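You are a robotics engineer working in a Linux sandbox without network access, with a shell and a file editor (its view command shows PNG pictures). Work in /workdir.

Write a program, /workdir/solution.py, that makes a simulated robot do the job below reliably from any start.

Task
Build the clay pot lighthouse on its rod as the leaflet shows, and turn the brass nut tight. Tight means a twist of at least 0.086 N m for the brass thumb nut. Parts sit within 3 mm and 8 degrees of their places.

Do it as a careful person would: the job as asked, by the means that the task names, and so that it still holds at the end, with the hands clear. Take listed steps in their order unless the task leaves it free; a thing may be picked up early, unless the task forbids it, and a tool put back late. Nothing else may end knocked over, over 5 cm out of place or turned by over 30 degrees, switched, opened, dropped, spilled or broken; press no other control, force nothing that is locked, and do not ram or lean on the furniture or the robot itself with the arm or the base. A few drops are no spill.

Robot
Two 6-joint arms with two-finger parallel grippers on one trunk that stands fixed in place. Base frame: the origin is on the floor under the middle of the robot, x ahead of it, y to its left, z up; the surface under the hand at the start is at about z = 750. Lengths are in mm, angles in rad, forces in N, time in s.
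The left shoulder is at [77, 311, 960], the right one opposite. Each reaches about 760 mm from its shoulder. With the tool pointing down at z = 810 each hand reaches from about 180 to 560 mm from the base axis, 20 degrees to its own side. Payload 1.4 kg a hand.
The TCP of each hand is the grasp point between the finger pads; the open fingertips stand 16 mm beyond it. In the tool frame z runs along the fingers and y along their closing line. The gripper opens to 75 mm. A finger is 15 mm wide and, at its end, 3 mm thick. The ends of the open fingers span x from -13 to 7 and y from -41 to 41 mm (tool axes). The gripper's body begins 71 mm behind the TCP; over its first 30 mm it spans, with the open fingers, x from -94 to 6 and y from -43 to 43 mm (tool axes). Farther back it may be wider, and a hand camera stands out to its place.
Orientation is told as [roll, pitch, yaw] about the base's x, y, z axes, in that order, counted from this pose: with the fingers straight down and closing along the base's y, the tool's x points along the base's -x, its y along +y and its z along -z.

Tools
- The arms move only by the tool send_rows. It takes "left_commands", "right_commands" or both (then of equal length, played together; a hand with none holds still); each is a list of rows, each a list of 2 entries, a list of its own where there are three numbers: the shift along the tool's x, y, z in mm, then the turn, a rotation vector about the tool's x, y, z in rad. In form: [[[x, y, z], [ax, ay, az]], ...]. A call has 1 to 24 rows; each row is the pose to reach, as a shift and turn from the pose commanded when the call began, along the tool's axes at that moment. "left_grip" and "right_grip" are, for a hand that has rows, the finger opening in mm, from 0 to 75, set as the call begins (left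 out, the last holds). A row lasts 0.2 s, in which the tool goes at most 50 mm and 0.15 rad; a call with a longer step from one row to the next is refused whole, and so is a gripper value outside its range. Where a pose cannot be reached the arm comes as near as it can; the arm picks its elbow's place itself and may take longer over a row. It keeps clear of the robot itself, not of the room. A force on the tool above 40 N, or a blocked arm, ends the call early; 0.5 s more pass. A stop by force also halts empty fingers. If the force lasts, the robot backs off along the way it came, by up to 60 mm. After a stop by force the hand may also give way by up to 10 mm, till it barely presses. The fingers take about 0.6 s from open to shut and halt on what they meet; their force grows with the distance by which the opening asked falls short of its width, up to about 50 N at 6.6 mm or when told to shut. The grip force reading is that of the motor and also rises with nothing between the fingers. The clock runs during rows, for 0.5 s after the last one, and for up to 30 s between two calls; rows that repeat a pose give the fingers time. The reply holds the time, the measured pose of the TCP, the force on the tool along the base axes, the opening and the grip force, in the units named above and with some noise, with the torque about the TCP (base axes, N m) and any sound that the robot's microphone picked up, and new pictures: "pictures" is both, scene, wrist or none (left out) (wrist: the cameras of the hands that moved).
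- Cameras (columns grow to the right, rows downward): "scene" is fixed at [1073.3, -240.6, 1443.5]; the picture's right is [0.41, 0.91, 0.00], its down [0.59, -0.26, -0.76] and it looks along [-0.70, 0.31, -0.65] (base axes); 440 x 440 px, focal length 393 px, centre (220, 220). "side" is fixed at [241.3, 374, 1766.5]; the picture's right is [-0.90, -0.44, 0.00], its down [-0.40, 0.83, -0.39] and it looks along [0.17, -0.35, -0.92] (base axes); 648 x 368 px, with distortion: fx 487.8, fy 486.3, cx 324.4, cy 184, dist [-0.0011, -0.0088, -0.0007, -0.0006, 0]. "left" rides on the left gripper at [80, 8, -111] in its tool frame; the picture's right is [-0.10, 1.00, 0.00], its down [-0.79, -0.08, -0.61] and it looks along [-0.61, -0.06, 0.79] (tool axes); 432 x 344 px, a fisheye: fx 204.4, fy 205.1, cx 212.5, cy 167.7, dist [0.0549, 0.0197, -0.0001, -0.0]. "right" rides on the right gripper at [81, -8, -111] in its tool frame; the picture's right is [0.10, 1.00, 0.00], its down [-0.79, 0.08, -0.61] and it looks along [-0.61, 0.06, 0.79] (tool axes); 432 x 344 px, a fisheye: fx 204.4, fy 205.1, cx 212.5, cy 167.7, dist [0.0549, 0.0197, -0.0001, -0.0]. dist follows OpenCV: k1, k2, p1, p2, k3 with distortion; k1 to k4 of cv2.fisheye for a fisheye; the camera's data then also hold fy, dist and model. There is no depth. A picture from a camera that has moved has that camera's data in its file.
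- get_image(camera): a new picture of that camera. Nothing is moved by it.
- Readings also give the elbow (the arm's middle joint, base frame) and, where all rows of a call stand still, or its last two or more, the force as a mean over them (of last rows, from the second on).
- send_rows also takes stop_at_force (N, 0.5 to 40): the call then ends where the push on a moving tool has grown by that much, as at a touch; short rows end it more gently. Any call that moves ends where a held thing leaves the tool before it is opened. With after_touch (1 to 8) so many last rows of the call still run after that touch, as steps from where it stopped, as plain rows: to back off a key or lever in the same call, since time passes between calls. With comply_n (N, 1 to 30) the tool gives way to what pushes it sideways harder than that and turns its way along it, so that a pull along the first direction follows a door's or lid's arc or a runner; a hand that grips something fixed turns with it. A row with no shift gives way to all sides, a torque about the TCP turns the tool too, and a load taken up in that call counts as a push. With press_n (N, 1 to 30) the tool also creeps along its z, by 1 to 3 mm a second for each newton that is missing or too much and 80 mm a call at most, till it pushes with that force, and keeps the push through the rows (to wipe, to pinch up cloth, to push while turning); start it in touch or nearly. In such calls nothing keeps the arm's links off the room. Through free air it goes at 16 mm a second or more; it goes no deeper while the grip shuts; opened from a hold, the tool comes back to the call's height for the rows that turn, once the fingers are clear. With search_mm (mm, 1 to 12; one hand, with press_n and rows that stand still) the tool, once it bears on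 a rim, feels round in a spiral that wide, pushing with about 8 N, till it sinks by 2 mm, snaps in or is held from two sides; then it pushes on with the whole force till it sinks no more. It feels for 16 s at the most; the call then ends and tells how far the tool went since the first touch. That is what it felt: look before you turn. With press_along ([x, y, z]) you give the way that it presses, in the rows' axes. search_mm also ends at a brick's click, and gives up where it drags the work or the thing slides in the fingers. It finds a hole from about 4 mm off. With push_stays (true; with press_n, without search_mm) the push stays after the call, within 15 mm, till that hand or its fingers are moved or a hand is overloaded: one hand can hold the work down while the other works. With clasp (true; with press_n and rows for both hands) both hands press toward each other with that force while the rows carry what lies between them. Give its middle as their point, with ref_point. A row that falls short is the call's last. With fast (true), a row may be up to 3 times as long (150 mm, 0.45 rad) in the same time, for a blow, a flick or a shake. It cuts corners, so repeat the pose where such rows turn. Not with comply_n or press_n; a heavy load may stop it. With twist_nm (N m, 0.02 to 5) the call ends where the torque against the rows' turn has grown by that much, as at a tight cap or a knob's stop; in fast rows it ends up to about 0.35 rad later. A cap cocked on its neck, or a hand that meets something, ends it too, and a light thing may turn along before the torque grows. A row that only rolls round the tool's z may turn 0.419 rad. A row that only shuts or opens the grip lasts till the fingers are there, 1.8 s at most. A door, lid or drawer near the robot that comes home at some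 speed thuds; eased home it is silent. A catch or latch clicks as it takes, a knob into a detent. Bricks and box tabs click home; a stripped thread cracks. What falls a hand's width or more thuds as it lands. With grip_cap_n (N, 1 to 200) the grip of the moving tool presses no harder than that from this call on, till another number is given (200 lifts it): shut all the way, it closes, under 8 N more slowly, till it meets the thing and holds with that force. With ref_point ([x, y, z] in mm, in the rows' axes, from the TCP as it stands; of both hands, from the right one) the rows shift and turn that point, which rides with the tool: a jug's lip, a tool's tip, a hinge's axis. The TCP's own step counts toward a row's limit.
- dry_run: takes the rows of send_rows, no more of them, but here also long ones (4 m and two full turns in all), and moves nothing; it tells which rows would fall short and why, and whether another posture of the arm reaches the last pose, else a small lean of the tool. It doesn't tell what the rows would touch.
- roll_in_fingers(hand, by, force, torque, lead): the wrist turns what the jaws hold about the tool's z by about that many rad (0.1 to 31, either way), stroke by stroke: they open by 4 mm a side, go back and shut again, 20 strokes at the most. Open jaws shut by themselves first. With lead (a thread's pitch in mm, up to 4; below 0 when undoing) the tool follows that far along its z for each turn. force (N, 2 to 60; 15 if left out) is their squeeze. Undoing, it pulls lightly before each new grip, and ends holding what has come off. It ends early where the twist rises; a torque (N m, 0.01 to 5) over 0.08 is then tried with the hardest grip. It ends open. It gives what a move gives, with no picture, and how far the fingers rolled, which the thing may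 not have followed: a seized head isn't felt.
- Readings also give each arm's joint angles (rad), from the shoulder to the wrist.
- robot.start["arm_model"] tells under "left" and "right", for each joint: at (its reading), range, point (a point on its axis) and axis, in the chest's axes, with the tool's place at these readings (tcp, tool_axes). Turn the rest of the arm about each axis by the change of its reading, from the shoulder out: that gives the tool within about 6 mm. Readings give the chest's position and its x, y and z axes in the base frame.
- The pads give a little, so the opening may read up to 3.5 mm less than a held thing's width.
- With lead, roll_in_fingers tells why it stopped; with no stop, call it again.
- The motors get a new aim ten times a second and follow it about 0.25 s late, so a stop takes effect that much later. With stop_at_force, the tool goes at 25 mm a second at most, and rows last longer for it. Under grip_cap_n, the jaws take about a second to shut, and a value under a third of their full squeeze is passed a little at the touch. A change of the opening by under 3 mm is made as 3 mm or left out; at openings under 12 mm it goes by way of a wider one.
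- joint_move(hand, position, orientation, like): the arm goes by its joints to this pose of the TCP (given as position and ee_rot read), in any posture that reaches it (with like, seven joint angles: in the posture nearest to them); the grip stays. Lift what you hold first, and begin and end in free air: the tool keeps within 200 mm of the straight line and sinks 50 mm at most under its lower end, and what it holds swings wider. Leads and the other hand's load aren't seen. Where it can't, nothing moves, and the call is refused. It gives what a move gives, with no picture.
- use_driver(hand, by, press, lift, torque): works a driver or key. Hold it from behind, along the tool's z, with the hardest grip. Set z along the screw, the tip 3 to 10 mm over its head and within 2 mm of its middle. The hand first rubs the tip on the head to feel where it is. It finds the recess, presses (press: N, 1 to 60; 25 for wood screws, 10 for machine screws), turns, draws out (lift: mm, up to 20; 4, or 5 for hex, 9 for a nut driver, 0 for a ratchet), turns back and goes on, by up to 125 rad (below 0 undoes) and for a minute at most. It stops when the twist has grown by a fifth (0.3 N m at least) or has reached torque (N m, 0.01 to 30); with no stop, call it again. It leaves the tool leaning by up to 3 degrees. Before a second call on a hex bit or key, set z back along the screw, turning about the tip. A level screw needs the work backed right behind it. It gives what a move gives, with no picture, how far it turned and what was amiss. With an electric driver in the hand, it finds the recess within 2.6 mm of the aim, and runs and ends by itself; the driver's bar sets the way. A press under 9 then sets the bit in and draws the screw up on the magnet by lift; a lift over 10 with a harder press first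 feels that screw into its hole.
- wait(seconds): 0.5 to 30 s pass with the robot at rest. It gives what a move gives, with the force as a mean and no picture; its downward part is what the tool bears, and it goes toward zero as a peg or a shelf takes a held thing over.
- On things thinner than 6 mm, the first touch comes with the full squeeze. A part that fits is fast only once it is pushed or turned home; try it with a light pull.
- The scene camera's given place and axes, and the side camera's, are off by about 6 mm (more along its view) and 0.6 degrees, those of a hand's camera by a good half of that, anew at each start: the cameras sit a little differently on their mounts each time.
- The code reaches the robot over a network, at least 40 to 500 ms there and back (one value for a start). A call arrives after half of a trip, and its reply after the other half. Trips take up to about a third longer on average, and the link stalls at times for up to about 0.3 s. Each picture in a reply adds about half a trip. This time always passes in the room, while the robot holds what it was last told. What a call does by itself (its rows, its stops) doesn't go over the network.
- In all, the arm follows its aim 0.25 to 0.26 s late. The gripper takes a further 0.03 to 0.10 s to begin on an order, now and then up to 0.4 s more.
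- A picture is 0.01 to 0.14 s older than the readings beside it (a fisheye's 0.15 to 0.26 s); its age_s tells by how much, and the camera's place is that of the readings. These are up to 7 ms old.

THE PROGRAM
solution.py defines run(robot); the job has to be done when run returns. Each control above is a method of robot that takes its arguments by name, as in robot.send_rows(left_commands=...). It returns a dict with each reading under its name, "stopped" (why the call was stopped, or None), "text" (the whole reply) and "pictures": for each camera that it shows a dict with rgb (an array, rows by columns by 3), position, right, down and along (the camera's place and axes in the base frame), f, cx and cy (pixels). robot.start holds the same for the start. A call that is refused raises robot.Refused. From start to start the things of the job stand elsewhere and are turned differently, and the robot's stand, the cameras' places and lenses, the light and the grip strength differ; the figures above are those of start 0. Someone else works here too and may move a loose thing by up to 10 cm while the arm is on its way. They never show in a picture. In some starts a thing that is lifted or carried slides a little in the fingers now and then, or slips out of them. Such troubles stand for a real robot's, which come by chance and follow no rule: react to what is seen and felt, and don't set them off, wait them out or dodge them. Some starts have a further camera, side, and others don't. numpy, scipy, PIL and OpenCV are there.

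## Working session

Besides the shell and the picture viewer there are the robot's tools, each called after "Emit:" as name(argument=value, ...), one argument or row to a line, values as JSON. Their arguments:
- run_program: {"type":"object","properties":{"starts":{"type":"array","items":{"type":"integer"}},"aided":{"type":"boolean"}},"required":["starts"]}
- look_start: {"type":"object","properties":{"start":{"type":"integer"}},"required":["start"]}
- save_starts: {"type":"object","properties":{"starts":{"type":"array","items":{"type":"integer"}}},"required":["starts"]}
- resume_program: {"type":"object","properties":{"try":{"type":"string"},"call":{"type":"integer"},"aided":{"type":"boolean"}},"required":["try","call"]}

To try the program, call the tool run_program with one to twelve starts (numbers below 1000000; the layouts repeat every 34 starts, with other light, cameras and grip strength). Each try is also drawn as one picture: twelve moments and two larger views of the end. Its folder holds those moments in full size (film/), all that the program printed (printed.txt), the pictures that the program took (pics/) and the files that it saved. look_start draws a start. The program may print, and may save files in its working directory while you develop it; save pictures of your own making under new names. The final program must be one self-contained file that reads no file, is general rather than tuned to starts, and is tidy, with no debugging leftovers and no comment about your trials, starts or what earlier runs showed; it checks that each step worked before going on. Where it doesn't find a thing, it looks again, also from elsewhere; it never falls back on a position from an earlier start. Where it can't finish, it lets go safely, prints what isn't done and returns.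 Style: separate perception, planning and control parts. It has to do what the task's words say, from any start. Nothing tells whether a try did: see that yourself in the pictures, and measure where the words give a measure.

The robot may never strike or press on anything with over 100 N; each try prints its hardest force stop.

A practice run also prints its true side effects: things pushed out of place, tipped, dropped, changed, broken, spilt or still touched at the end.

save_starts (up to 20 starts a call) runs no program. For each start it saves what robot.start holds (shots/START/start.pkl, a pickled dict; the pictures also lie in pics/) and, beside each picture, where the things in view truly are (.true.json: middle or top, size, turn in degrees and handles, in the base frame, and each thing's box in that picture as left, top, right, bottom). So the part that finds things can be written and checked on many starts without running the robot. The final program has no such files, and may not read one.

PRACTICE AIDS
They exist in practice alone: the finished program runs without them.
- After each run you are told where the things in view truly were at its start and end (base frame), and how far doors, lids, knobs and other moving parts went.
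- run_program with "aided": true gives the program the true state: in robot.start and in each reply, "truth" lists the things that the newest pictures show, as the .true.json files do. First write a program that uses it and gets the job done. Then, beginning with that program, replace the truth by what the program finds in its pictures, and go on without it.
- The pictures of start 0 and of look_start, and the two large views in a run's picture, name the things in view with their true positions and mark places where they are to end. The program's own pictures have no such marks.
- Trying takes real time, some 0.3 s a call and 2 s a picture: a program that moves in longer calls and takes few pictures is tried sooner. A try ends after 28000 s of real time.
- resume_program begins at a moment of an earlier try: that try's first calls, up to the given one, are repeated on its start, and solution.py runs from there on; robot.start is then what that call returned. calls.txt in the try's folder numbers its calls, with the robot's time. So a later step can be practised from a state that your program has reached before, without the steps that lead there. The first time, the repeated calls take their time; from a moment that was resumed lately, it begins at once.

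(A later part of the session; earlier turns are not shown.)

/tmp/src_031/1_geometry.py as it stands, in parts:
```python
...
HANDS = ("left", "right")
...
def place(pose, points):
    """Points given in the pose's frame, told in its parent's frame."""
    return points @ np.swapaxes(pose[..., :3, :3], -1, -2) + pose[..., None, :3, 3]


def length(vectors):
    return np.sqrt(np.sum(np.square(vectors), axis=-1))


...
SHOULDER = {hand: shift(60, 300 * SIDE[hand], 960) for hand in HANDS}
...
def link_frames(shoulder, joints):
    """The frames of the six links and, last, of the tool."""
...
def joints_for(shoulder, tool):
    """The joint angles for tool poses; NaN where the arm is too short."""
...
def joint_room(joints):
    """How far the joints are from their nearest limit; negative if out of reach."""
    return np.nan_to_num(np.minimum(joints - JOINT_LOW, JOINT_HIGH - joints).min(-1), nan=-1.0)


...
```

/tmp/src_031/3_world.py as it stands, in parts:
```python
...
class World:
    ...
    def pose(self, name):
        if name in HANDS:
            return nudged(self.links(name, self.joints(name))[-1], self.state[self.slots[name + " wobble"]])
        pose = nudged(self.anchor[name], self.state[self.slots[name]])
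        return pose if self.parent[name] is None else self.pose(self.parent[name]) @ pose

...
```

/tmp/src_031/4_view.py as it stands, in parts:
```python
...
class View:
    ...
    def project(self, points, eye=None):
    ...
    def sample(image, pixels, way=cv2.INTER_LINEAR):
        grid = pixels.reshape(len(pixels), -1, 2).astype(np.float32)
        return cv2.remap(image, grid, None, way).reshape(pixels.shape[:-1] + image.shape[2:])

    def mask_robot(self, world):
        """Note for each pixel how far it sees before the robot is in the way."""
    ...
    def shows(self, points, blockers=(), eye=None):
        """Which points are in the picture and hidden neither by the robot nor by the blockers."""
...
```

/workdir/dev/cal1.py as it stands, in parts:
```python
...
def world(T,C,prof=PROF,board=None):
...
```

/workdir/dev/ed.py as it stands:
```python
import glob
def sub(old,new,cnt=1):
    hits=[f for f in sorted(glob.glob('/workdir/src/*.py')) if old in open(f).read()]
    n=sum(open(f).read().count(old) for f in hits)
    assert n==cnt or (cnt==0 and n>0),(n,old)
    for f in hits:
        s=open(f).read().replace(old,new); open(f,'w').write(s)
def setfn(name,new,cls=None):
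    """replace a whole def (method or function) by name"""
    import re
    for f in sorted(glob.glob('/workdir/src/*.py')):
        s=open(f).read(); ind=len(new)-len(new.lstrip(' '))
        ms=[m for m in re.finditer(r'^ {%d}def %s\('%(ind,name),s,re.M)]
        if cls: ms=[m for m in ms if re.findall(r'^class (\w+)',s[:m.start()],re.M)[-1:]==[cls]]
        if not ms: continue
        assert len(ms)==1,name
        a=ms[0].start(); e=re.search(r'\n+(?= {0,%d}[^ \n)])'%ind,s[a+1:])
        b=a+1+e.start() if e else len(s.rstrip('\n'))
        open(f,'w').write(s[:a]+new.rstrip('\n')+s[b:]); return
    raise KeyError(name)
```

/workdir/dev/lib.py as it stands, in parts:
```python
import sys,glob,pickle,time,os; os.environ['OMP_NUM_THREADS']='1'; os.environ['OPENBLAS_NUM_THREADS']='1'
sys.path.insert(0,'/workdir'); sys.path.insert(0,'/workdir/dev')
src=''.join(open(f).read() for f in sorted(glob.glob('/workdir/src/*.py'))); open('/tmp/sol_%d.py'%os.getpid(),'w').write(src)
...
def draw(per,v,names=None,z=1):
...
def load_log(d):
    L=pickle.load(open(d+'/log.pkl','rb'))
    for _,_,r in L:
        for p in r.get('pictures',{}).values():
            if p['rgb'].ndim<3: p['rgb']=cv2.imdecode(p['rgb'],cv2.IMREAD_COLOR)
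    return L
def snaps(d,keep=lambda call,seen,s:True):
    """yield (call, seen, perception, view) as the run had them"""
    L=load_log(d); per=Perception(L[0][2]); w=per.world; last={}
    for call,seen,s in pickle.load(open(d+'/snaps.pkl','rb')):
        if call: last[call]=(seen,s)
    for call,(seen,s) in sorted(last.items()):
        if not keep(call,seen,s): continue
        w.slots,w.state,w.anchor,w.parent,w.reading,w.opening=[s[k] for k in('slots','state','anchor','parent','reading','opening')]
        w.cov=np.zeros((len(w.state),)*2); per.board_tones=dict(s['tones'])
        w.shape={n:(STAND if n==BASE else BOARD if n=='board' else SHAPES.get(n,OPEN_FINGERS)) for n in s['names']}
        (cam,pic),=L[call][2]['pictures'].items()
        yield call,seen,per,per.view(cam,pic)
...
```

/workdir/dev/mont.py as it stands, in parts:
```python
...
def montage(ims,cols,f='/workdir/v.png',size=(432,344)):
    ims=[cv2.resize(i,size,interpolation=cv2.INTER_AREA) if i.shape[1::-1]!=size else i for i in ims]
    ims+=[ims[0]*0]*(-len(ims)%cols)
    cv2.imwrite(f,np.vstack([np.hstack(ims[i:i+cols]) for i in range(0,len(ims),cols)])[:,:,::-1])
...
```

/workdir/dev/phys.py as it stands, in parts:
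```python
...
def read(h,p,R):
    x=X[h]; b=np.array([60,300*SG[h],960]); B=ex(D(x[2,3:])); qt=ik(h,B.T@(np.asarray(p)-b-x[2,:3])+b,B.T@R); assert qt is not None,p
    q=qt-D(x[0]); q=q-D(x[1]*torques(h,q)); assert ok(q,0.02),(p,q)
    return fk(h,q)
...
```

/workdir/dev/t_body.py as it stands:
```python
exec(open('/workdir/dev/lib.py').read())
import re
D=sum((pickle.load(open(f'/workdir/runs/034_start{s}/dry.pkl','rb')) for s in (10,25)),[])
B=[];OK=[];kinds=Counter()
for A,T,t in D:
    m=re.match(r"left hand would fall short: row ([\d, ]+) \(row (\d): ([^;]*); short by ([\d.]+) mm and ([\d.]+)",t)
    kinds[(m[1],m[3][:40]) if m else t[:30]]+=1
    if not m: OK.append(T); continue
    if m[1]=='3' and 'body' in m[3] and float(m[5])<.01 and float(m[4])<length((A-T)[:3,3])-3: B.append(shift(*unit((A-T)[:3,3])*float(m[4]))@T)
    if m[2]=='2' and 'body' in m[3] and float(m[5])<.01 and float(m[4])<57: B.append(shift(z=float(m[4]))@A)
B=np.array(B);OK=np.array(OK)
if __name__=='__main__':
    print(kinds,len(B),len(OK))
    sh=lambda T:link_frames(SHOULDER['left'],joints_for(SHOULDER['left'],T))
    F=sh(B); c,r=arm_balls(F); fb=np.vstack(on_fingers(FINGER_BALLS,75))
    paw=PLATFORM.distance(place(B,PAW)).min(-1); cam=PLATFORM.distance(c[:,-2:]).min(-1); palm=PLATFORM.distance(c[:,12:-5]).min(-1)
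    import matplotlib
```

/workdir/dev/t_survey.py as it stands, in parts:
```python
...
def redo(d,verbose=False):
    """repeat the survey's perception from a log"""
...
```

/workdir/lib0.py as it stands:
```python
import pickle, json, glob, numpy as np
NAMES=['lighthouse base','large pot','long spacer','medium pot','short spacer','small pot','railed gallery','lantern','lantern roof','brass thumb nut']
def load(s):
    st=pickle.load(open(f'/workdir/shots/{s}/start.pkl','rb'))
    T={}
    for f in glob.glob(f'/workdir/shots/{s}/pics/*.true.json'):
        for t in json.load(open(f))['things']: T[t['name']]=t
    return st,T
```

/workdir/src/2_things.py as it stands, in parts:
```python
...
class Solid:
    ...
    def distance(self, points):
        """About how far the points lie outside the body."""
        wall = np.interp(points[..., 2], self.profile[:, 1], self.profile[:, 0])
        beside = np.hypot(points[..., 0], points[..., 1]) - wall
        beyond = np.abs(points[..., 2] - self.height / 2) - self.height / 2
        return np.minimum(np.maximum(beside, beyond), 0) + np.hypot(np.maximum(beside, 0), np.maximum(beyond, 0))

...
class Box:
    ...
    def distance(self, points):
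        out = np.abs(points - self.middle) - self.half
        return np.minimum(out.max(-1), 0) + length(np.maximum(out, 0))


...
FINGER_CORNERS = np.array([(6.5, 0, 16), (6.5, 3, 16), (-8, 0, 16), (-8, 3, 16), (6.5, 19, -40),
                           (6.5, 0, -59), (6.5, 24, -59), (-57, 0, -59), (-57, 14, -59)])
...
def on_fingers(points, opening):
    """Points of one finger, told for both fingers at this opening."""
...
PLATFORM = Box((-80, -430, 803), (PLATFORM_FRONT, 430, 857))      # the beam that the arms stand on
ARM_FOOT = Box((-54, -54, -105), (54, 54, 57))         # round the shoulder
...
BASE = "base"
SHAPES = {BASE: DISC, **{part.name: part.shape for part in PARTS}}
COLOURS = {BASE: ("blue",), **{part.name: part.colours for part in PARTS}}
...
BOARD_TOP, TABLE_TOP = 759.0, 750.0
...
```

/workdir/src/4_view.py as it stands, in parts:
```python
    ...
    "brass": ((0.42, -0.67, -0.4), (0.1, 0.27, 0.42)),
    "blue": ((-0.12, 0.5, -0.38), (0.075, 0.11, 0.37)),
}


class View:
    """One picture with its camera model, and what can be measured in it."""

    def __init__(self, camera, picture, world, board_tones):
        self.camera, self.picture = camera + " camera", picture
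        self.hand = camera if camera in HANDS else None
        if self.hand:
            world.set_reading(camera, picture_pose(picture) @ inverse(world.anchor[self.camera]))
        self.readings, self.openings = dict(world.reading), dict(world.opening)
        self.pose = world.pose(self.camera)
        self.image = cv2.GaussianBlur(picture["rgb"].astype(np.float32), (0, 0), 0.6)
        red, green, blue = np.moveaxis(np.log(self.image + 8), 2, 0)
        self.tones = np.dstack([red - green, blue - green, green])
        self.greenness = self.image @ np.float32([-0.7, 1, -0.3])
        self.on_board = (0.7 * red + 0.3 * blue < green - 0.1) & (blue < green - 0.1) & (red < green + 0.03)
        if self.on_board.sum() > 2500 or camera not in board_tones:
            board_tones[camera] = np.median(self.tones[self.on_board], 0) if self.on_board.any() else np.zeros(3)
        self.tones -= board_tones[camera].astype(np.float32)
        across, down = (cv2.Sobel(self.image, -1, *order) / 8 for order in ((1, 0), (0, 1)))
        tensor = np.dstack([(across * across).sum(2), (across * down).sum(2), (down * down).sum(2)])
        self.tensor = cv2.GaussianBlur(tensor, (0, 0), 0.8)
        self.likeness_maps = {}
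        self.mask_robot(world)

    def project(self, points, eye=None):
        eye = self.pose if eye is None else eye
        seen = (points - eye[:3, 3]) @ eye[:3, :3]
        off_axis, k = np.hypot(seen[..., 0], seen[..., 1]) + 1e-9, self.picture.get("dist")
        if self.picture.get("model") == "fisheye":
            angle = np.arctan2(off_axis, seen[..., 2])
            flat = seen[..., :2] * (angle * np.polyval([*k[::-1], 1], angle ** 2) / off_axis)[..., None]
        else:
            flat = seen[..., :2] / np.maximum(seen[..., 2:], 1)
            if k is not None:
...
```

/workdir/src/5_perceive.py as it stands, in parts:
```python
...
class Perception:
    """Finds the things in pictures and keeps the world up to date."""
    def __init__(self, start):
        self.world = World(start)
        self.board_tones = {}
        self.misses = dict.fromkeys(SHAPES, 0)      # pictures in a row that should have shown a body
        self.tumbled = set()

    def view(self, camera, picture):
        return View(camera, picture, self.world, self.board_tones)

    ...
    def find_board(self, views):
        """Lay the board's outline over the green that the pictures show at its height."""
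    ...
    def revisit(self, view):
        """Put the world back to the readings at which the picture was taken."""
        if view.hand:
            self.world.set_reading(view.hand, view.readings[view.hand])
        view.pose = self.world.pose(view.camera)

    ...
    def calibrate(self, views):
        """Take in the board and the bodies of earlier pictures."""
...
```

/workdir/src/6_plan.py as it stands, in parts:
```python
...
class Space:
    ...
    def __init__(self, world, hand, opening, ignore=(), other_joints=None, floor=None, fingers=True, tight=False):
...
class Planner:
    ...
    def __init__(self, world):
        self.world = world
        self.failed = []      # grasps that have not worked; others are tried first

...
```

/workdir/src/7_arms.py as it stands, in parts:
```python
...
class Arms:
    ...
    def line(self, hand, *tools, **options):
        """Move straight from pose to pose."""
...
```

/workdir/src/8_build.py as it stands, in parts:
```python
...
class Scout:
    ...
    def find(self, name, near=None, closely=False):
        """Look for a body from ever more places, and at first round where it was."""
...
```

```bash
cd /workdir && cp -r src dev/vers/src_034 && cat > /tmp/e1.py <<'EOF'
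import sys; sys.path.insert(0,'/workdir/dev')
from ed import *
sub('''    "blue": ((-0.12, 0.5, -0.38), (0.075, 0.11, 0.37)),
}
''','''    "blue": ((-0.12, 0.5, -0.38), (0.075, 0.11, 0.37)),
}
BOARD_COLOUR = np.float32((92.5, 101, 65))      # in a picture without a colour cast
BOARD_GRID = np.array(list(itertools.product(range(-155, 160, 10), range(-335, 340, 10), [0])), float)
WORK_AREA = np.array(list(itertools.product(range(170, 800, 10), range(-550, 550, 10), [BOARD_TOP])))
''')
sub('''    def __init__(self, camera, picture, world, board_tones):''','''    def __init__(self, camera, picture, world, board_colours):''')
sub('''        red, green, blue = np.moveaxis(np.log(self.image + 8), 2, 0)
        self.tones = np.dstack([red - green, blue - green, green])
        self.greenness = self.image @ np.float32([-0.7, 1, -0.3])
        self.on_board = (0.7 * red + 0.3 * blue < green - 0.1) & (blue < green - 0.1) & (red < green + 0.03)
        if self.on_board.sum() > 2500 or camera not in board_tones:
            board_tones[camera] = np.median(self.tones[self.on_board], 0) if self.on_board.any() else np.zeros(3)
        self.tones -= board_tones[camera].astype(np.float32)
''','''        self.mask_robot(world)
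        balanced = self._without_cast(world, board_colours)
        red, green, blue = np.moveaxis(np.log((balanced + 8) / (BOARD_COLOUR + 8)), 2, 0)
        red, blue = red - green, blue - green
        self.tones = np.dstack([red, blue, green])
        self.greenness = balanced @ np.float32([-0.7, 1, -0.3])
        self.on_board = (0.7 * red + 0.3 * blue < 0.076) & (blue < 0.3) & (red < 0.11)
''')
sub('''        self.likeness_maps = {}
        self.mask_robot(world)
''','''        self.likeness_maps = {}

    def _without_cast(self, world, board_colours):
        """The image with the board brought to its usual colour; the greenest of what may be board tells its own."""
        points, greenest = (place(world.pose("board"), BOARD_GRID), 0.7) if "board" in world.shape else (WORK_AREA, 0.12)
        points = points[self.shows(points)]
        if len(points) > 150:
            colours = self.sample(self.image, self.project(points))[:, ]
            greenness = np.log(colours + 8) @ (-0.7, 1, -0.3)
            board_colours[self.camera] = np.median(colours[greenness >= np.quantile(greenness, 1 - greenest)], 0)
        return self.image * (BOARD_COLOUR / (board_colours.get(self.camera, BOARD_COLOUR) + 0.1))
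'''.replace('[:, ]',''))
sub('self.board_tones = {}','self.board_colours = {}     # as each camera last showed it')
sub('self.world, self.board_tones)','self.world, self.board_colours)')
EOF
python3 /tmp/e1.py && sed -i 's/board_tones/board_colours/g' dev/tail.py && sed -i "s/per.board_tones=dict(s\['tones'\])/per.board_colours={k:v for k,v in s['tones'].items() if 'camera' in k}/" dev/lib.py && grep -n board_tones -r dev/*.py src; cat dev/lib0.py dev/mont.py; cat > dev/t_cast.py <<'EOF'
exec(open('/workdir/dev/lib.py').read())
starts=[load(s)[0] for s in range(40)]+[load_log(d)[0][2] for d in sorted(glob.glob('/workdir/runs/033_*'))]
for i,st in enumerate(starts):
    per=Perception(st); fixed=[c for c in st['pictures'] if c not in HANDS]
    V=[per.view(c,st['pictures'][c]) for c in fixed]; c0=dict(per.board_colours)
    ok=per.find_board(V); per.calibrate(V)
    V=[per.view(c,st['pictures'][c]) for c in fixed]
    s=''
    if i<40:
        T=load(i)[1]; 
        if 'green project board' in T: s=(per.world.pose('board')[:2,3]-T['green project board']['centre'][:2]).round()
    print(i,ok,s,[(c[:4],c0[c].round(),(np.log(per.board_colours[c]/c0[c])).round(2)) for c in c0])
EOF
python3 dev/t_cast.py | sed 's/array//g;s/, dtype=float32//g'
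```

```text
import sys,pickle,cv2,numpy as np
def montage(ims,cols,f='/workdir/v.png',size=(432,344)):
    ims=[cv2.resize(i,size,interpolation=cv2.INTER_AREA) if i.shape[1::-1]!=size else i for i in ims]
    ims+=[ims[0]*0]*(-len(ims)%cols)
    cv2.imwrite(f,np.vstack([np.hstack(ims[i:i+cols]) for i in range(0,len(ims),cols)])[:,:,::-1])
if __name__=='__main__':
    L=pickle.load(open(sys.argv[1]+'/log.pkl','rb'))
    montage([l[2]['pictures'][h]['rgb'] for h in('left','right') for l in L[2:]],4)
0 True [ 3. -1.] [('scen', ([106., 118.,  77.]), ([-0.02, -0.02, -0.01])), ('side', ([ 99., 107.,  68.]), ([-0.03, -0.03, -0.02]))]
1 True [ 1. -9.] [('scen', ([89., 97., 60.]), ([-0.06, -0.07, -0.07])), ('side', ([78., 84., 52.]), ([-0.01, -0.02, -0.01]))]
2 True [2. 1.] [('scen', ([105., 118.,  73.]), ([ 0.01, -0.  ,  0.02])), ('side', ([80., 91., 57.]), ([0., 0., 0.]))]
3 True [7. 3.] [('scen', ([121., 129.,  80.]), ([-0.02, -0.03, -0.01])), ('side', ([115., 130.,  84.]), ([-0.01, -0.02, -0.01]))]
4 True [ 3. -3.] [('scen', ([113., 127.,  81.]), ([ 0.  , -0.01, -0.  ])), ('side', ([ 98., 110.,  69.]), ([-0.03, -0.03, -0.03]))]
5 True [2. 1.] [('scen', ([123., 132.,  82.]), ([-0.06, -0.08, -0.06])), ('side', ([109., 122.,  79.]), ([-0.08, -0.08, -0.07]))]
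6 True [1. 0.] [('scen', ([ 96., 106.,  67.]), ([-0.04, -0.05, -0.05])), ('side', ([73., 80., 50.]), ([-0.02, -0.02, -0.01]))]
7 True [ 4. -1.] [('scen', ([ 90., 103.,  73.]), ([0.02, 0.01, 0.  ])), ('side', ([80., 88., 59.]), ([-0.01, -0.01, -0.01]))]
8 True [-2. -0.] [('scen', ([103., 119.,  75.]), ([-0.07, -0.07, -0.06])), ('side', ([87., 95., 59.]), ([-0.01, -0.02, -0.01]))]
9 True [4. 1.] [('scen', ([ 92., 102.,  63.]), ([-0.04, -0.04, -0.03])), ('side', ([ 95., 105.,  65.]), ([-0.01, -0.01, -0.01]))]
10 True [-6. -4.] [('scen', ([77., 92., 61.]), ([-0.  , -0.01, -0.  ])), ('side', ([76., 76., 45.]), ([-0.  , -0.01, -0.  ]))]
11 True [1. 2.] [('scen', ([114., 126.,  77.]), ([-0.03, -0.03, -0.02])), ('side', ([ 91., 102.,  65.]), ([-0.01, -0.02, -0.01]))]
12 True [8. 4.] [('scen', ([115., 127.,  82.]), ([-0.01, -0.02, -0.01])), ('side', ([112., 124.,  78.]), ([0.01, 0.01, 0.01]))]
13 True [-1. -2.] [('scen', ([ 91., 109.,  77.]), ([-0.01, -0.01, -0.02])), ('side', ([75., 86., 59.]), ([-0.  , -0.01, -0.01]))]
14 True [-3.  1.] [('scen', ([136., 149.,  94.]), ([-0.  , -0.01,  0.  ])), ('side', ([108., 121.,  78.]), ([0.01, 0.  , 0.01]))]
15 True  [('scen', ([75., 86., 55.]), ([ 0.  , -0.01,  0.01])), ('side', ([76., 86., 55.]), ([ 0., -0.,  0.]))]
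16 True [ 6. -2.] [('scen', ([89., 98., 62.]), ([-0.03, -0.03, -0.03])), ('side', ([80., 85., 53.]), ([-0.02, -0.02, -0.01]))]
17 True [12.  5.] [('scen', ([103., 106.,  68.]), ([-0.01, -0.01, -0.  ])), ('side', ([90., 95., 61.]), ([-0.03, -0.04, -0.01]))]
18 True [-2. -1.] [('scen', ([ 99., 113.,  73.]), ([-0.03, -0.03, -0.02])), ('side', ([ 96., 109.,  71.]), ([ 0., -0.,  0.]))]
19 True [3. 5.] [('scen', ([71., 79., 51.]), ([-0.01, -0.01, -0.  ])), ('side', ([85., 91., 60.]), ([0.01, 0.  , 0.  ]))]
20 True [-3.  2.] [('scen', ([ 94., 104.,  66.]), ([-0.05, -0.06, -0.04])), ('side', ([75., 87., 55.]), ([-0., -0., -0.]))]
21 True [-8. -1.] [('scen', ([ 97., 110.,  68.]), ([-0.03, -0.04, -0.03])), ('side', ([122., 136.,  82.]), ([-0.01, -0.01, -0.  ]))]
22 True [ 3. -1.] [('scen', ([128., 154., 104.]), ([-0.04, -0.04, -0.04])), ('side', ([86., 95., 60.]), ([-0.02, -0.03, -0.02]))]
23 True  [('scen', ([ 99., 110.,  68.]), ([-0.04, -0.05, -0.03])), ('side', ([ 99., 117.,  77.]), ([-0.  , -0.01, -0.01]))]
24 True [-5. -1.] [('scen', ([ 99., 111.,  73.]), ([-0.06, -0.07, -0.04])), ('side', ([ 92., 101.,  64.]), ([-0.05, -0.06, -0.04]))]
25 True [-2.  6.] [('scen', ([83., 97., 63.]), ([-0.02, -0.03, -0.02])), ('side', ([68., 77., 48.]), ([-0.02, -0.01, -0.01]))]
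26 True [ 5. -7.] [('scen', ([ 95., 104.,  64.]), ([-0.01, -0.02, -0.02])), ('side', ([82., 85., 53.]), ([-0.01, -0.01, -0.01]))]
27 True [-2.  3.] [('scen', ([ 92., 106.,  71.]), ([-0.  , -0.02, -0.03])), ('side', ([88., 95., 58.]), ([-0.01, -0.02, -0.02]))]
28 True [ 2. -2.] [('scen', ([88., 98., 61.]), ([0.  , 0.  , 0.01])), ('side', ([69., 79., 50.]), ([-0.03, -0.03, -0.03]))]
29 True [-2.  1.] [('scen', ([114., 134.,  86.]), ([-0.01, -0.01, -0.01])), ('side', ([118., 131.,  88.]), ([-0.02, -0.03, -0.02]))]
30 True [-1. -2.] [('scen', ([ 96., 105.,  65.]), ([0.01, 0.  , 0.01])), ('side', ([83., 92., 57.]), ([ 0., -0.,  0.]))]
31 True [ 1. -5.] [('scen', ([110., 123.,  76.]), ([-0.02, -0.02, -0.  ])), ('side', ([74., 82., 50.]), ([-0.  , -0.01, -0.  ]))]
32 True [5. 5.] [('scen', ([ 98., 107.,  68.]), ([-0.  , -0.01, -0.  ])), ('side', ([108., 117.,  74.]), ([ 0., -0.,  0.]))]
33 True [-4.  5.] [('scen', ([ 99., 104.,  66.]), ([0.02, 0.01, 0.01])), ('side', ([ 96., 105.,  66.]), ([0.01, 0.  , 0.01]))]
34 True [-0.  1.] [('scen', ([ 98., 102.,  60.]), ([-0.05, -0.06, -0.04])), ('side', ([88., 95., 58.]), ([-0.05, -0.05, -0.04]))]
35 True [-4.  1.] [('scen', ([ 93., 104.,  66.]), ([-0.01, -0.02, -0.02])), ('side', ([83., 96., 63.]), ([-0.01, -0.01,  0.  ]))]
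36 True [-3. -0.] [('scen', ([86., 96., 62.]), ([-0.08, -0.09, -0.08])), ('side', ([74., 80., 51.]), ([-0.01, -0.02, -0.01]))]
37 True [ 2. -4.] [('scen', ([121., 126.,  78.]), ([-0.03, -0.04, -0.01])), ('side', ([86., 92., 58.]), ([0.01, 0.  , 0.01]))]
38 True [ 2. -2.] [('scen', ([84., 95., 61.]), ([-0.02, -0.02, -0.02])), ('side', ([93., 98., 63.]), ([-0.02, -0.02, -0.02]))]
39 True [ 0. -0.] [('scen', ([84., 96., 61.]), ([0.01, 0.  , 0.02])), ('side', ([ 99., 109.,  70.]), ([-0.01, -0.01, -0.01]))]
40 True  [('scen', ([103., 112.,  69.]), ([-0.03, -0.04, -0.02])), ('side', ([91., 95., 59.]), ([-0.02, -0.01, -0.01]))]
41 True  [('scen', ([84., 92., 55.]), ([-0.01, -0.02, -0.01])), ('side', ([87., 96., 60.]), ([-0.02, -0.02, -0.02]))]
42 True  [('scen', ([114., 121.,  75.]), ([-0.02, -0.02, -0.  ])), ('side', ([89., 96., 62.]), ([-0.02, -0.03, -0.03]))]
43 True  [('scen', ([ 97., 110.,  72.]), ([-0.03, -0.03, -0.01])), ('side', ([ 97., 107.,  70.]), ([-0.02, -0.03, -0.01]))]
44 True  [('scen', ([ 98., 106.,  66.]), ([-0.01, -0.02, -0.  ])), ('side', ([91., 99., 63.]), ([-0.01, -0.01, -0.  ]))]
45 True  [('scen', ([121., 138.,  87.]), ([0.01, 0.01, 0.01])), ('side', ([111., 122.,  78.]), ([-0.01, -0.01, -0.01]))]
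46 True  [('scen', ([87., 97., 63.]), ([0.02, 0.01, 0.02])), ('side', ([100., 109.,  71.]), ([-0.  , -0.01, -0.  ]))]
47 True  [('scen', ([104., 117.,  77.]), ([-0.02, -0.02, -0.01])), ('side', ([91., 98., 63.]), ([-0.04, -0.04, -0.03]))]cat: dev/lib0.py: No such file or directory
```

```bash
cd /workdir && (python3 dev/t_survey.py runs/033_start83 runs/033_start70 runs/033_start74 runs/033_start76 runs/033_start80 runs/033_start86 runs/033_start87 runs/033_start89 > /tmp/s1.txt 2>&1 &  python3 dev/t_survey.py runs/032_* runs/031_* > /tmp/s2.txt 2>&1; wait); cat /tmp/s1.txt /tmp/s2.txt
```

```text
runs/033_start83 board  
runs/033_start70 board [3.4 0.5] ['large pot e[-1.  1. -3.] tilt 16/12', 'short spacer e[ 3. -1.  1.] tilt 87/90']
runs/033_start74 board [-2.1 -2.2] ['large pot e[-0.  1. -1.] tilt 15/14', 'lantern roof e[-1.  0.  0.] tilt 23/24', 'brass thumb nut e[ 2. -3.  1.] tilt 0/0']
runs/033_start76 board [-2.8  0. ] []
runs/033_start80 board [-1.7 -2. ] ['railed gallery e[ 0. -1.  0.] tilt 19/19']
runs/033_start86 board [ 2.1 -0.1] ['brass thumb nut e[ 4.  1. -1.] tilt 103/0']
runs/033_start87 board [-3.6 -0.3] ['short spacer e[ 1. -1.  0.] tilt 92/90']
runs/033_start89 board [5.2 0.5] []
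runs/032_start1 board [ 1.9 -7.4] []
runs/032_start13 board [-3.3  1.2] ['base e[ 96. -21.  -0.] tilt 0/0', 'large pot e[-1.  1. -1.] tilt 17/14', 'long spacer e[1. 0. 1.] tilt 64/62', 'short spacer e[ 0. -0.  0.] tilt 90/90']
runs/032_start24 board [0.6 0.6] ['small pot e[2. 0. 2.] tilt 12/20', 'railed gallery e[-0.  0.  3.] tilt 23/0']
runs/032_start3 board [4.8 2.2] []
runs/031_start1 board [ 1.3 -7.1] []
runs/031_start14 board [ 0.2 -0.2] ['lantern e[ 0.  0. -0.] tilt 89/90']
runs/031_start17 board [6.9 4.6] ['brass thumb nut e[ 2. -2. -0.] tilt 52/43']
runs/031_start24 board [0.4 0.5] ['small pot e[ 0. -0.  1.] tilt 19/20']
```

```bash
cd /workdir && cat > /tmp/t83.py <<'EOF'
exec(open('/workdir/dev/t_survey.py').read().split("if __name__")[0])
per,sc=redo('runs/033_start83'); w=per.world
T=load(15)[1]
print(T.keys())
for n in COLOURS:
    t=T.get('lighthouse base' if n==BASE else n)
    print(n, (place(w.pose(n),SHAPES[n].middle)[0].round(), w.pose(n)[:3,2].round(2)) if n in w.shape else None, t and (t['centre'],t['tilt']))
print(per.board_colours)
ims=[]
for v in sc.overview:
    per.revisit(v); ims.append(draw(per,v))
montage(ims,4)
EOF
python3 /tmp/t83.py
```

```text
dict_keys(['lighthouse base', 'large pot', 'long spacer', 'medium pot', 'short spacer', 'small pot', 'railed gallery', 'lantern', 'lantern roof', 'brass thumb nut', 'statice sprig', 'small cotton boll', 'seed head', 'bunny tail', 'straw flower', 'cotton boll'])
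base (array([492.,  30., 767.]), array([0., 0., 1.])) ([490.0, 28.0, 866.0], 0)
large pot (array([571., 348., 789.]), array([0., 0., 1.])) ([569.0, 345.0, 789.0], 0)
long spacer (array([362., -15., 779.]), array([-0.,  0.,  1.])) ([361.0, -17.0, 779.0], 0)
medium pot (array([ 461., -127.,  784.]), array([0., 0., 1.])) ([460.0, -129.0, 784.0], 0)
short spacer (array([ 461., -245.,  775.]), array([-0.,  0.,  1.])) ([460.0, -246.0, 775.0], 0)
small pot (array([573., 203., 779.]), array([0., 0., 1.])) ([572.0, 200.0, 779.0], 0)
railed gallery (array([ 305., -152.,  767.]), array([ 0., -0.,  1.])) ([304.0, -153.0, 767.0], 0)
lantern (array([476., 361., 773.]), array([-0.,  0.,  1.])) ([475.0, 359.0, 772.0], 0)
lantern roof (array([242.,  58., 767.]), array([-0.43,  0.  ,  0.9 ])) ([241.0, 57.0, 767.0], 27)
brass thumb nut (array([445., 235., 768.]), array([0., 0., 1.])) ([443.0, 233.0, 768.0], 0)
{'scene camera': array([ 96.46, 104.15,  65.93], dtype=float32), 'side camera': array([89.99, 98.53, 62.85], dtype=float32), 'left camera': array([ 99.66, 108.53,  68.95], dtype=float32), 'right camera': array([141.99, 119.56,  65.42], dtype=float32)}
```

View /workdir/v.png

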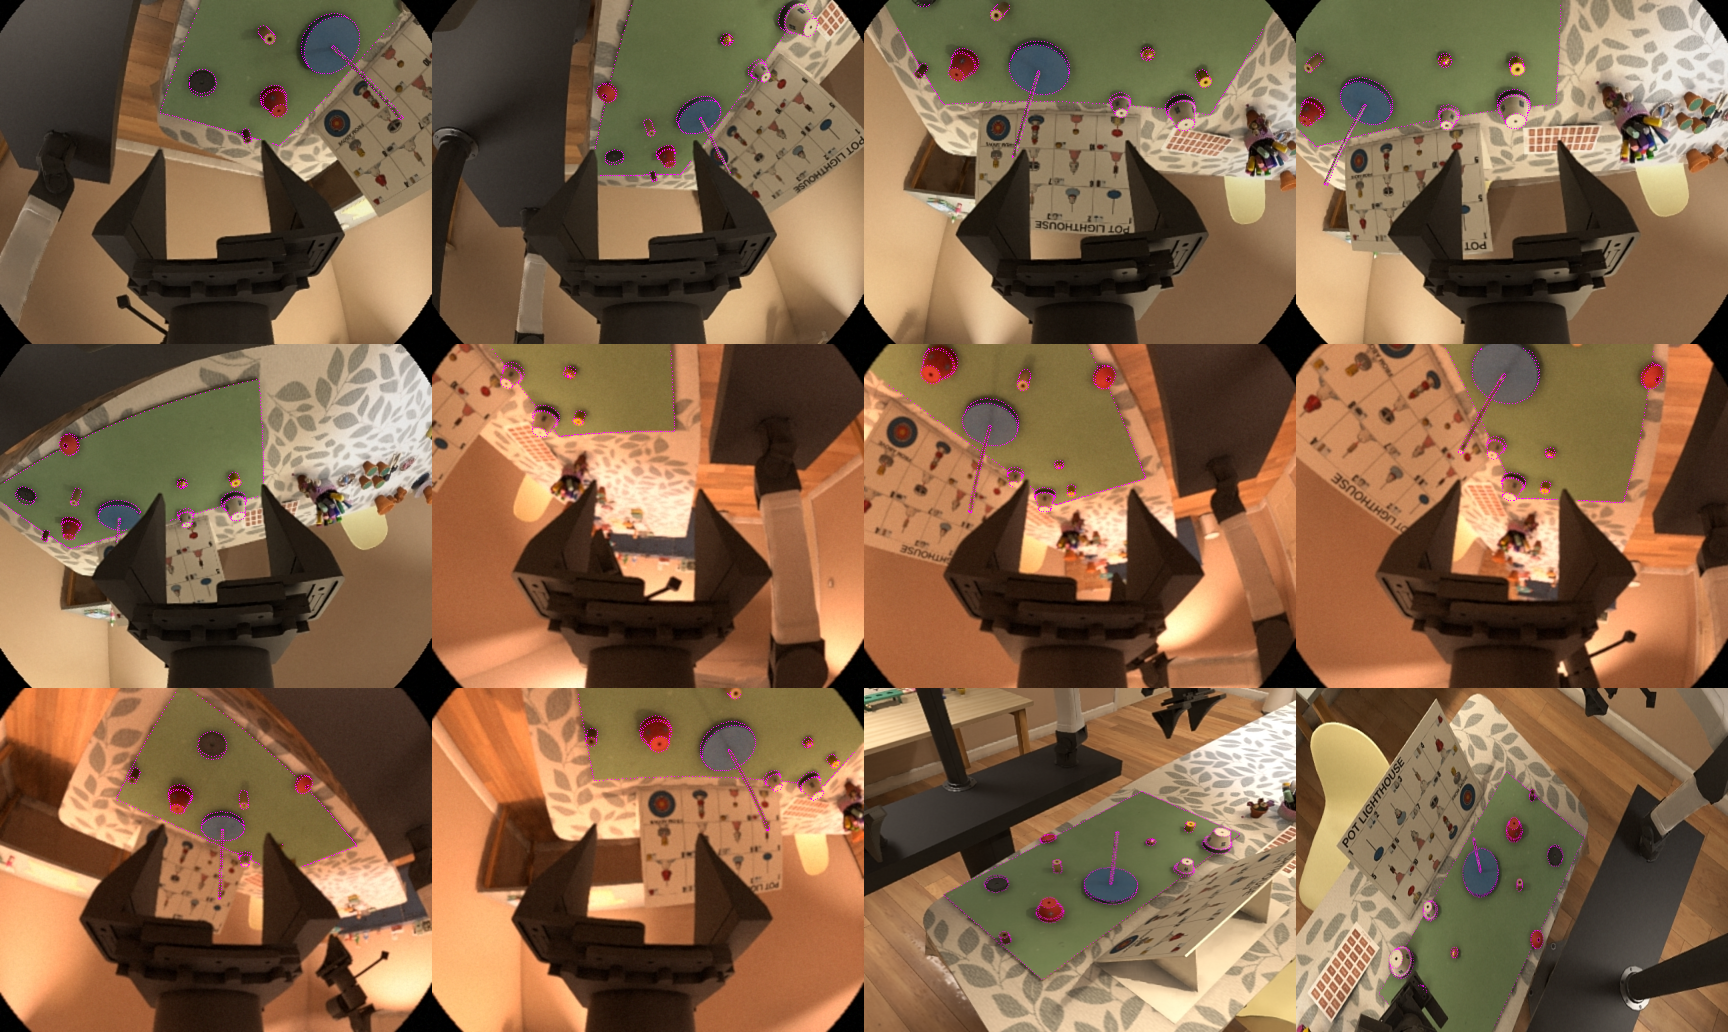

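```bash
cd /workdir && cat > /tmp/fit.py <<'EOF'
exec(open('/workdir/dev/t_body.py').read().split("if __name__")[0])
from scipy.optimize import least_squares
print(kinds,len(B),len(OK))
sh=lambda T:link_frames(SHOULDER['left'],joints_for(SHOULDER['left'],T))
ok=joint_room(joints_for(SHOULDER['left'],B))>0.0
B=B[ok]; OK=OK[joint_room(joints_for(SHOULDER['left'],OK))>0]
FB,FO=sh(B),sh(OK)
def dist(P,box):
    return box.distance(P)
def gaps(F,p,K):
    # p: K symmetric tool spheres (x,y,z,r), platform front, top
    s=p[:4*K].reshape(K,4); pts=np.vstack([s[:,:3],s[:,:3]*(1,-1,1)]); r=np.r_[s[:,3],s[:,3]]
    P=place(F[-1],pts)
    plat=Box((-80,-430,803),(160,430,857))
    g=plat.distance(P)-r
    foot=ARM_FOOT.distance(P-SHOULDER['left'][:3,3])-r-p[-1]
    return np.minimum(g,foot)
def res(p,K):
    return np.r_[gaps(FB,p,K).min(-1),np.minimum(gaps(FO,p,K).min(-1),0),0.01*p[3:4*K:4]]
rng=np.random.default_rng(0)
for K in (2,3,4,5):
    best=None
    for t in range(25):
        s=np.c_[rng.uniform(-90,60,K),rng.uniform(0,40,K),rng.uniform(-140,10,K),rng.uniform(15,40,K)]; s[0]=(82,5,-119,17); s[1]=(-20,15,-25,38)
        r=least_squares(res,np.r_[s.ravel(),0],args=(K,),loss='soft_l1',f_scale=2,max_nfev=60)
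        if best is None or r.cost<best.cost: best=r
    e=gaps(FB,best.x,K); 
    print(K,round(best.cost),best.x.round(),np.percentile(e.min(-1),[0,2,10,50,90,98,100]).round(1),np.bincount(e.argmin(-1)%K),(gaps(FO,best.x,K).min(-1)<-2).sum(),flush=True)
EOF
python3 /tmp/fit.py
```

```text
Counter({('3', "the arm would meet the robot's body"): 1072, 'every row is in reach': 58, ('2, 3', "the arm would meet the robot's body"): 36, ('1, 2, 3', "the arm would meet the robot's body"): 9, ('1, 3', 'the arm is stretched'): 7, ('1, 3', "the arm can't take that pose from this p"): 5, ('1, 2, 3', "the arm can't take that pose from this p"): 4, ('1, 3', 'joint 4 at its end (1 is at the shoulder'): 3, ('1, 2, 3', 'joint 6 at its end (1 is at the shoulder'): 2, ('1, 3', "the arm would meet the robot's body"): 1, ('1, 2, 3', 'the arm is stretched'): 1, ('1', "the arm can't take that pose from this p"): 1, ('1, 2, 3', 'joint 4 at its end (1 is at the shoulder'): 1}) 1091 58
2 7657 [  84.    5. -119.   17.  -20.   27.  -47.   44.   -9.] [-20.9 -10.6  -6.    0.1   8.4  20.9  40. ] [323 768] 19
3 6214 [  85.    5. -118.   16.  -20.   32.  -53.   41.   -8.   31.  -12.   24.   -9.] [-20.8  -9.3  -5.6   0.1   5.6  19.9  41.4] [317 592 182] 17
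4 4547 [  84.    3. -119.   16.  -11.   32.  -23.   28.   -2.   50.  -53.   19.  -61.   13.  -77.   60.   -9.] [-20.6  -9.   -3.9  -0.    5.   15.6  28.7] [308 329 351 103] 11
5 4107 [  84.    3. -119.   16.   -9.   31.  -13.   24.    1.   55.  -56.   14.   -4.   43.  -38.   20.  -61.   12.  -76.   61.   -9.] [-20.6  -8.8  -3.4  -0.    4.6  15.6  28.7] [312 192 281 195 111] 12
```

```bash
cd /workdir && cat > /tmp/q.py <<'EOF'
exec(open('/workdir/dev/t_body.py').read().split("if __name__")[0])
k=0
for A,T,t in D:
    m=re.match(r"left hand would fall short: row ([\d, ]+) \(row (\d): ([^;]*); short by ([\d.]+) mm and ([\d.]+)",t)
    if m and m[1]=='3' and 'body' in m[3]:
        L=length((A-T)[:3,3]); k+=1
        if k<40: print(round(L,1),m[4],m[5],round(float(m[4])/L,3), t[t.find('rad'):][:150])
EOF
python3 /tmp/q.py
```

```text
119.7 68.0 0.0 0.568 rad; no clear posture reaches the last pose from here)
167.1 7.0 0.0 0.042 rad; no clear posture reaches the last pose from here)
174.3 77.0 0.0 0.442 rad; no clear posture reaches the last pose from here)
97.2 52.0 0.0 0.535 rad; no clear posture reaches the last pose from here)
135.3 46.0 0.0 0.34 rad; no clear posture reaches the last pose from here)
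103.6 64.0 0.0 0.618 rad; no clear posture reaches the last pose from here)
132.3 34.0 0.0 0.257 rad; no clear posture reaches the last pose from here)
102.5 40.0 0.0 0.39 rad; no clear posture reaches the last pose from here)
128.6 28.0 0.0 0.218 rad; no clear posture reaches the last pose from here)
106.9 29.0 0.0 0.271 rad; no clear posture reaches the last pose from here)
114.0 55.0 0.0 0.482 rad; no clear posture reaches the last pose from here)
161.3 54.0 0.0 0.335 rad; no clear posture reaches the last pose from here)
127.1 39.0 0.0 0.307 rad; no clear posture reaches the last pose from here)
116.3 116.0 0.0 0.998 rad; no clear posture reaches the last pose from here)
156.0 47.0 0.0 0.301 rad; no clear posture reaches the last pose from here)
108.1 70.0 0.0 0.647 rad; no clear posture reaches the last pose from here)
99.2 9.0 0.0 0.091 rad; no clear posture reaches the last pose from here; it does with the tool turned by [0.454, 0.244, 0.052] rad about the base axes)
133.1 118.0 0.0 0.887 rad; no clear posture reaches the last pose from here)
108.5 72.0 0.0 0.663 rad; no clear posture reaches the last pose from here)
139.9 39.0 0.0 0.279 rad; no clear posture reaches the last pose from here)
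125.7 62.0 0.0 0.493 rad; no clear posture reaches the last pose from here)
173.4 46.0 0.0 0.265 rad; no clear posture reaches the last pose from here)
94.8 16.0 0.0 0.169 rad; no clear posture reaches the last pose from here; it does with the tool turned by [-0.262, 0.017, -0.017] rad about the base axes)
125.6 37.0 0.0 0.295 rad; no clear posture reaches the last pose from here)
170.0 48.0 0.0 0.282 rad; no clear posture reaches the last pose from here)
109.9 22.0 0.0 0.2 rad; no clear posture reaches the last pose from here)
114.9 39.0 0.0 0.339 rad; no clear posture reaches the last pose from here)
112.8 44.0 0.0 0.39 rad; no clear posture reaches the last pose from here)
102.5 52.0 0.0 0.507 rad; no clear posture reaches the last pose from here)
148.1 49.0 0.0 0.331 rad; no clear posture reaches the last pose from here; it does with the tool turned by [-0.262, 0.035, -0.035] rad about the base axes)
112.1 21.0 0.0 0.187 rad; no clear posture reaches the last pose from here)
110.6 52.0 0.0 0.47 rad; no clear posture reaches the last pose from here)
105.3 52.0 0.0 0.494 rad; no clear posture reaches the last pose from here)
120.2 85.0 0.0 0.707 rad; no clear posture reaches the last pose from here; it does with the tool turned by [-0.087, 0.489, -0.157] rad about the base axes)
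112.9 38.0 0.0 0.337 rad; no clear posture reaches the last pose from here)
126.5 27.0 0.0 0.213 rad; no clear posture reaches the last pose from here)
165.1 61.0 0.0 0.37 rad; no clear posture reaches the last pose from here)
156.5 36.0 0.0 0.23 rad; no clear posture reaches the last pose from here)
109.4 90.0 0.0 0.823 rad; no clear posture reaches the last pose from here)
```

```bash
cd /workdir && cat > /tmp/q2.py <<'EOF'
src_=open('/tmp/fit.py').read().split("rng=np")[0]
exec(src_)
p=np.array([84,3,-119,16,-9,31,-13,24,1,55,-56,14,-4,43,-38,20,-61,12,-76,61,-9.]);K=5
e=gaps(FB,p,K); r=e.min(-1); who=e.argmin(-1)%K
head=np.degrees(np.arctan2(-B[:,0,1],B[:,1,1])); lean=np.degrees(np.arccos(-B[:,2,2])); 
cols=[(255,0,0),(0,200,0),(0,0,255),(0,200,200),(200,0,200)]
def plot(x,y,name):
    im=np.full((420,860,3),255,np.uint8); lo,hi=x.min(),x.max()
    cv2.line(im,(0,210),(860,210),(0,0,0))
    for g in(-20,-10,10,20): cv2.line(im,(0,210-7*g),(860,210-7*g),(220,220,220))
    for a,b,w in zip(x,y,who): cv2.circle(im,(int(20+820*(a-lo)/(hi-lo)),int(210-7*b)),2,cols[w],-1)
    cv2.putText(im,f'{name} {lo:.0f}..{hi:.0f}',(10,20),0,.6,(0,0,0)); return im
montage([plot(B[:,1,3],r,'y'),plot(head,r,'head'),plot(lean,r,'lean'),plot(B[:,2,3],r,'z')],2,size=(860,420))
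EOF
python3 /tmp/q2.py >/dev/null
```

```text
(no output)
```

View /workdir/v.png

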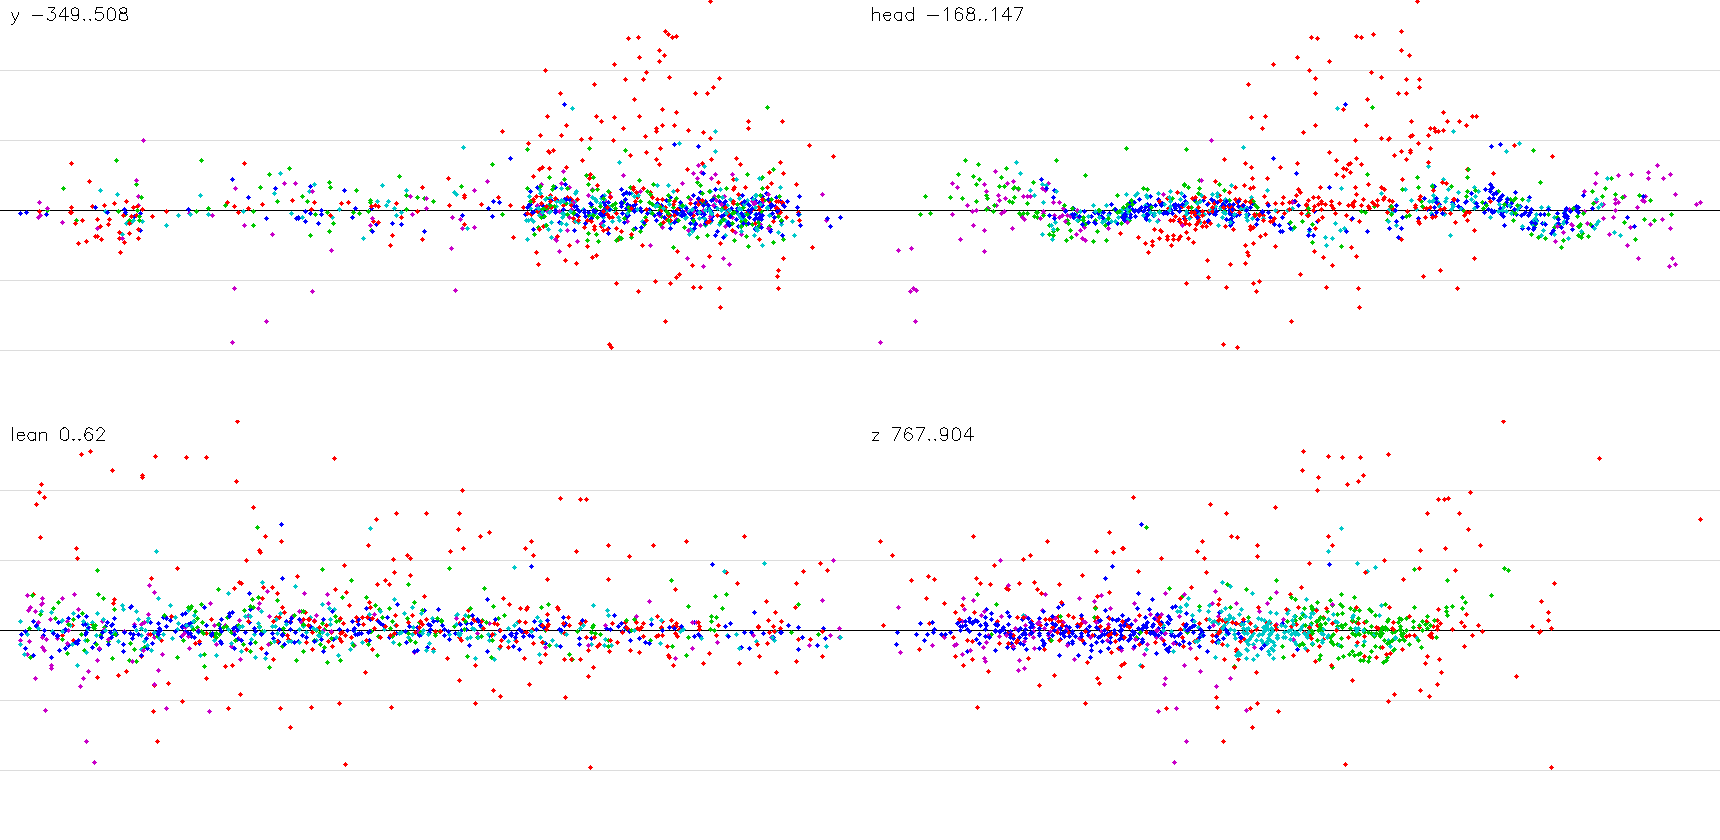

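```bash
cd /workdir && cat > /tmp/q3.py <<'EOF'
src_=open('/tmp/fit.py').read().split("def dist")[0]
exec(src_)
def dense(C,n=6):
    return np.vstack([a+(b-a)*t for a,b in itertools.combinations(C,2) for t in np.linspace(0,1,n)])
fing=np.vstack(on_fingers(dense(FINGER_CORNERS),75))
plat=PLATFORM
df=plat.distance(place(B,fing)).min(-1)
palm=dense(np.array(list(itertools.product((-94,6),(-43,43),(-71,-101))),float))
dp=plat.distance(place(B,palm)).min(-1)
cam=place(B,np.array([[82,0,-119.]]))[:,0]; dc=plat.distance(cam)
head=np.degrees(np.arctan2(-B[:,0,1],B[:,1,1])); lean=np.degrees(np.arccos(-B[:,2,2])); 
rel=cam-SHOULDER['left'][:3,3]; rr=np.hypot(rel[:,0],rel[:,1])
def plot(x,y,name,c=None,lim=None):
    im=np.full((420,860,3),255,np.uint8); lo,hi=x.min(),x.max(); l,h=lim or (y.min(),y.max())
    for g in np.arange(-200,1200,10):
        v=int(410-400*(g-l)/(h-l)); cv2.line(im,(0,v),(860,v),(220,220,220)); cv2.putText(im,str(g),(0,v),0,.35,(0,0,0))
    for k,(a,b) in enumerate(zip(x,y)): cv2.circle(im,(int(30+820*(a-lo)/(hi-lo)),int(410-400*(b-l)/(h-l))),2,(255,0,0) if c is not None and c[k] else (0,0,255),-1)
    cv2.putText(im,f'{name} {lo:.0f}..{hi:.0f}',(30,20),0,.6,(0,0,0)); return im
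iscam=(dc<24)|(rr<90)
sel=(df>22)&(dp>30)
montage([plot(head,df,'finger dist vs head',iscam,(0,60)),plot(head,dp,'palm vs head',iscam,(0,90)),plot(rr[sel],cam[sel,2],'cam z vs r',dc[sel]<20),plot(B[~iscam,2,3],df[~iscam],'finger vs z',None,(0,60))],2,size=(860,420))
EOF
python3 /tmp/q3.py >/dev/null
```

```text
(no output)
```

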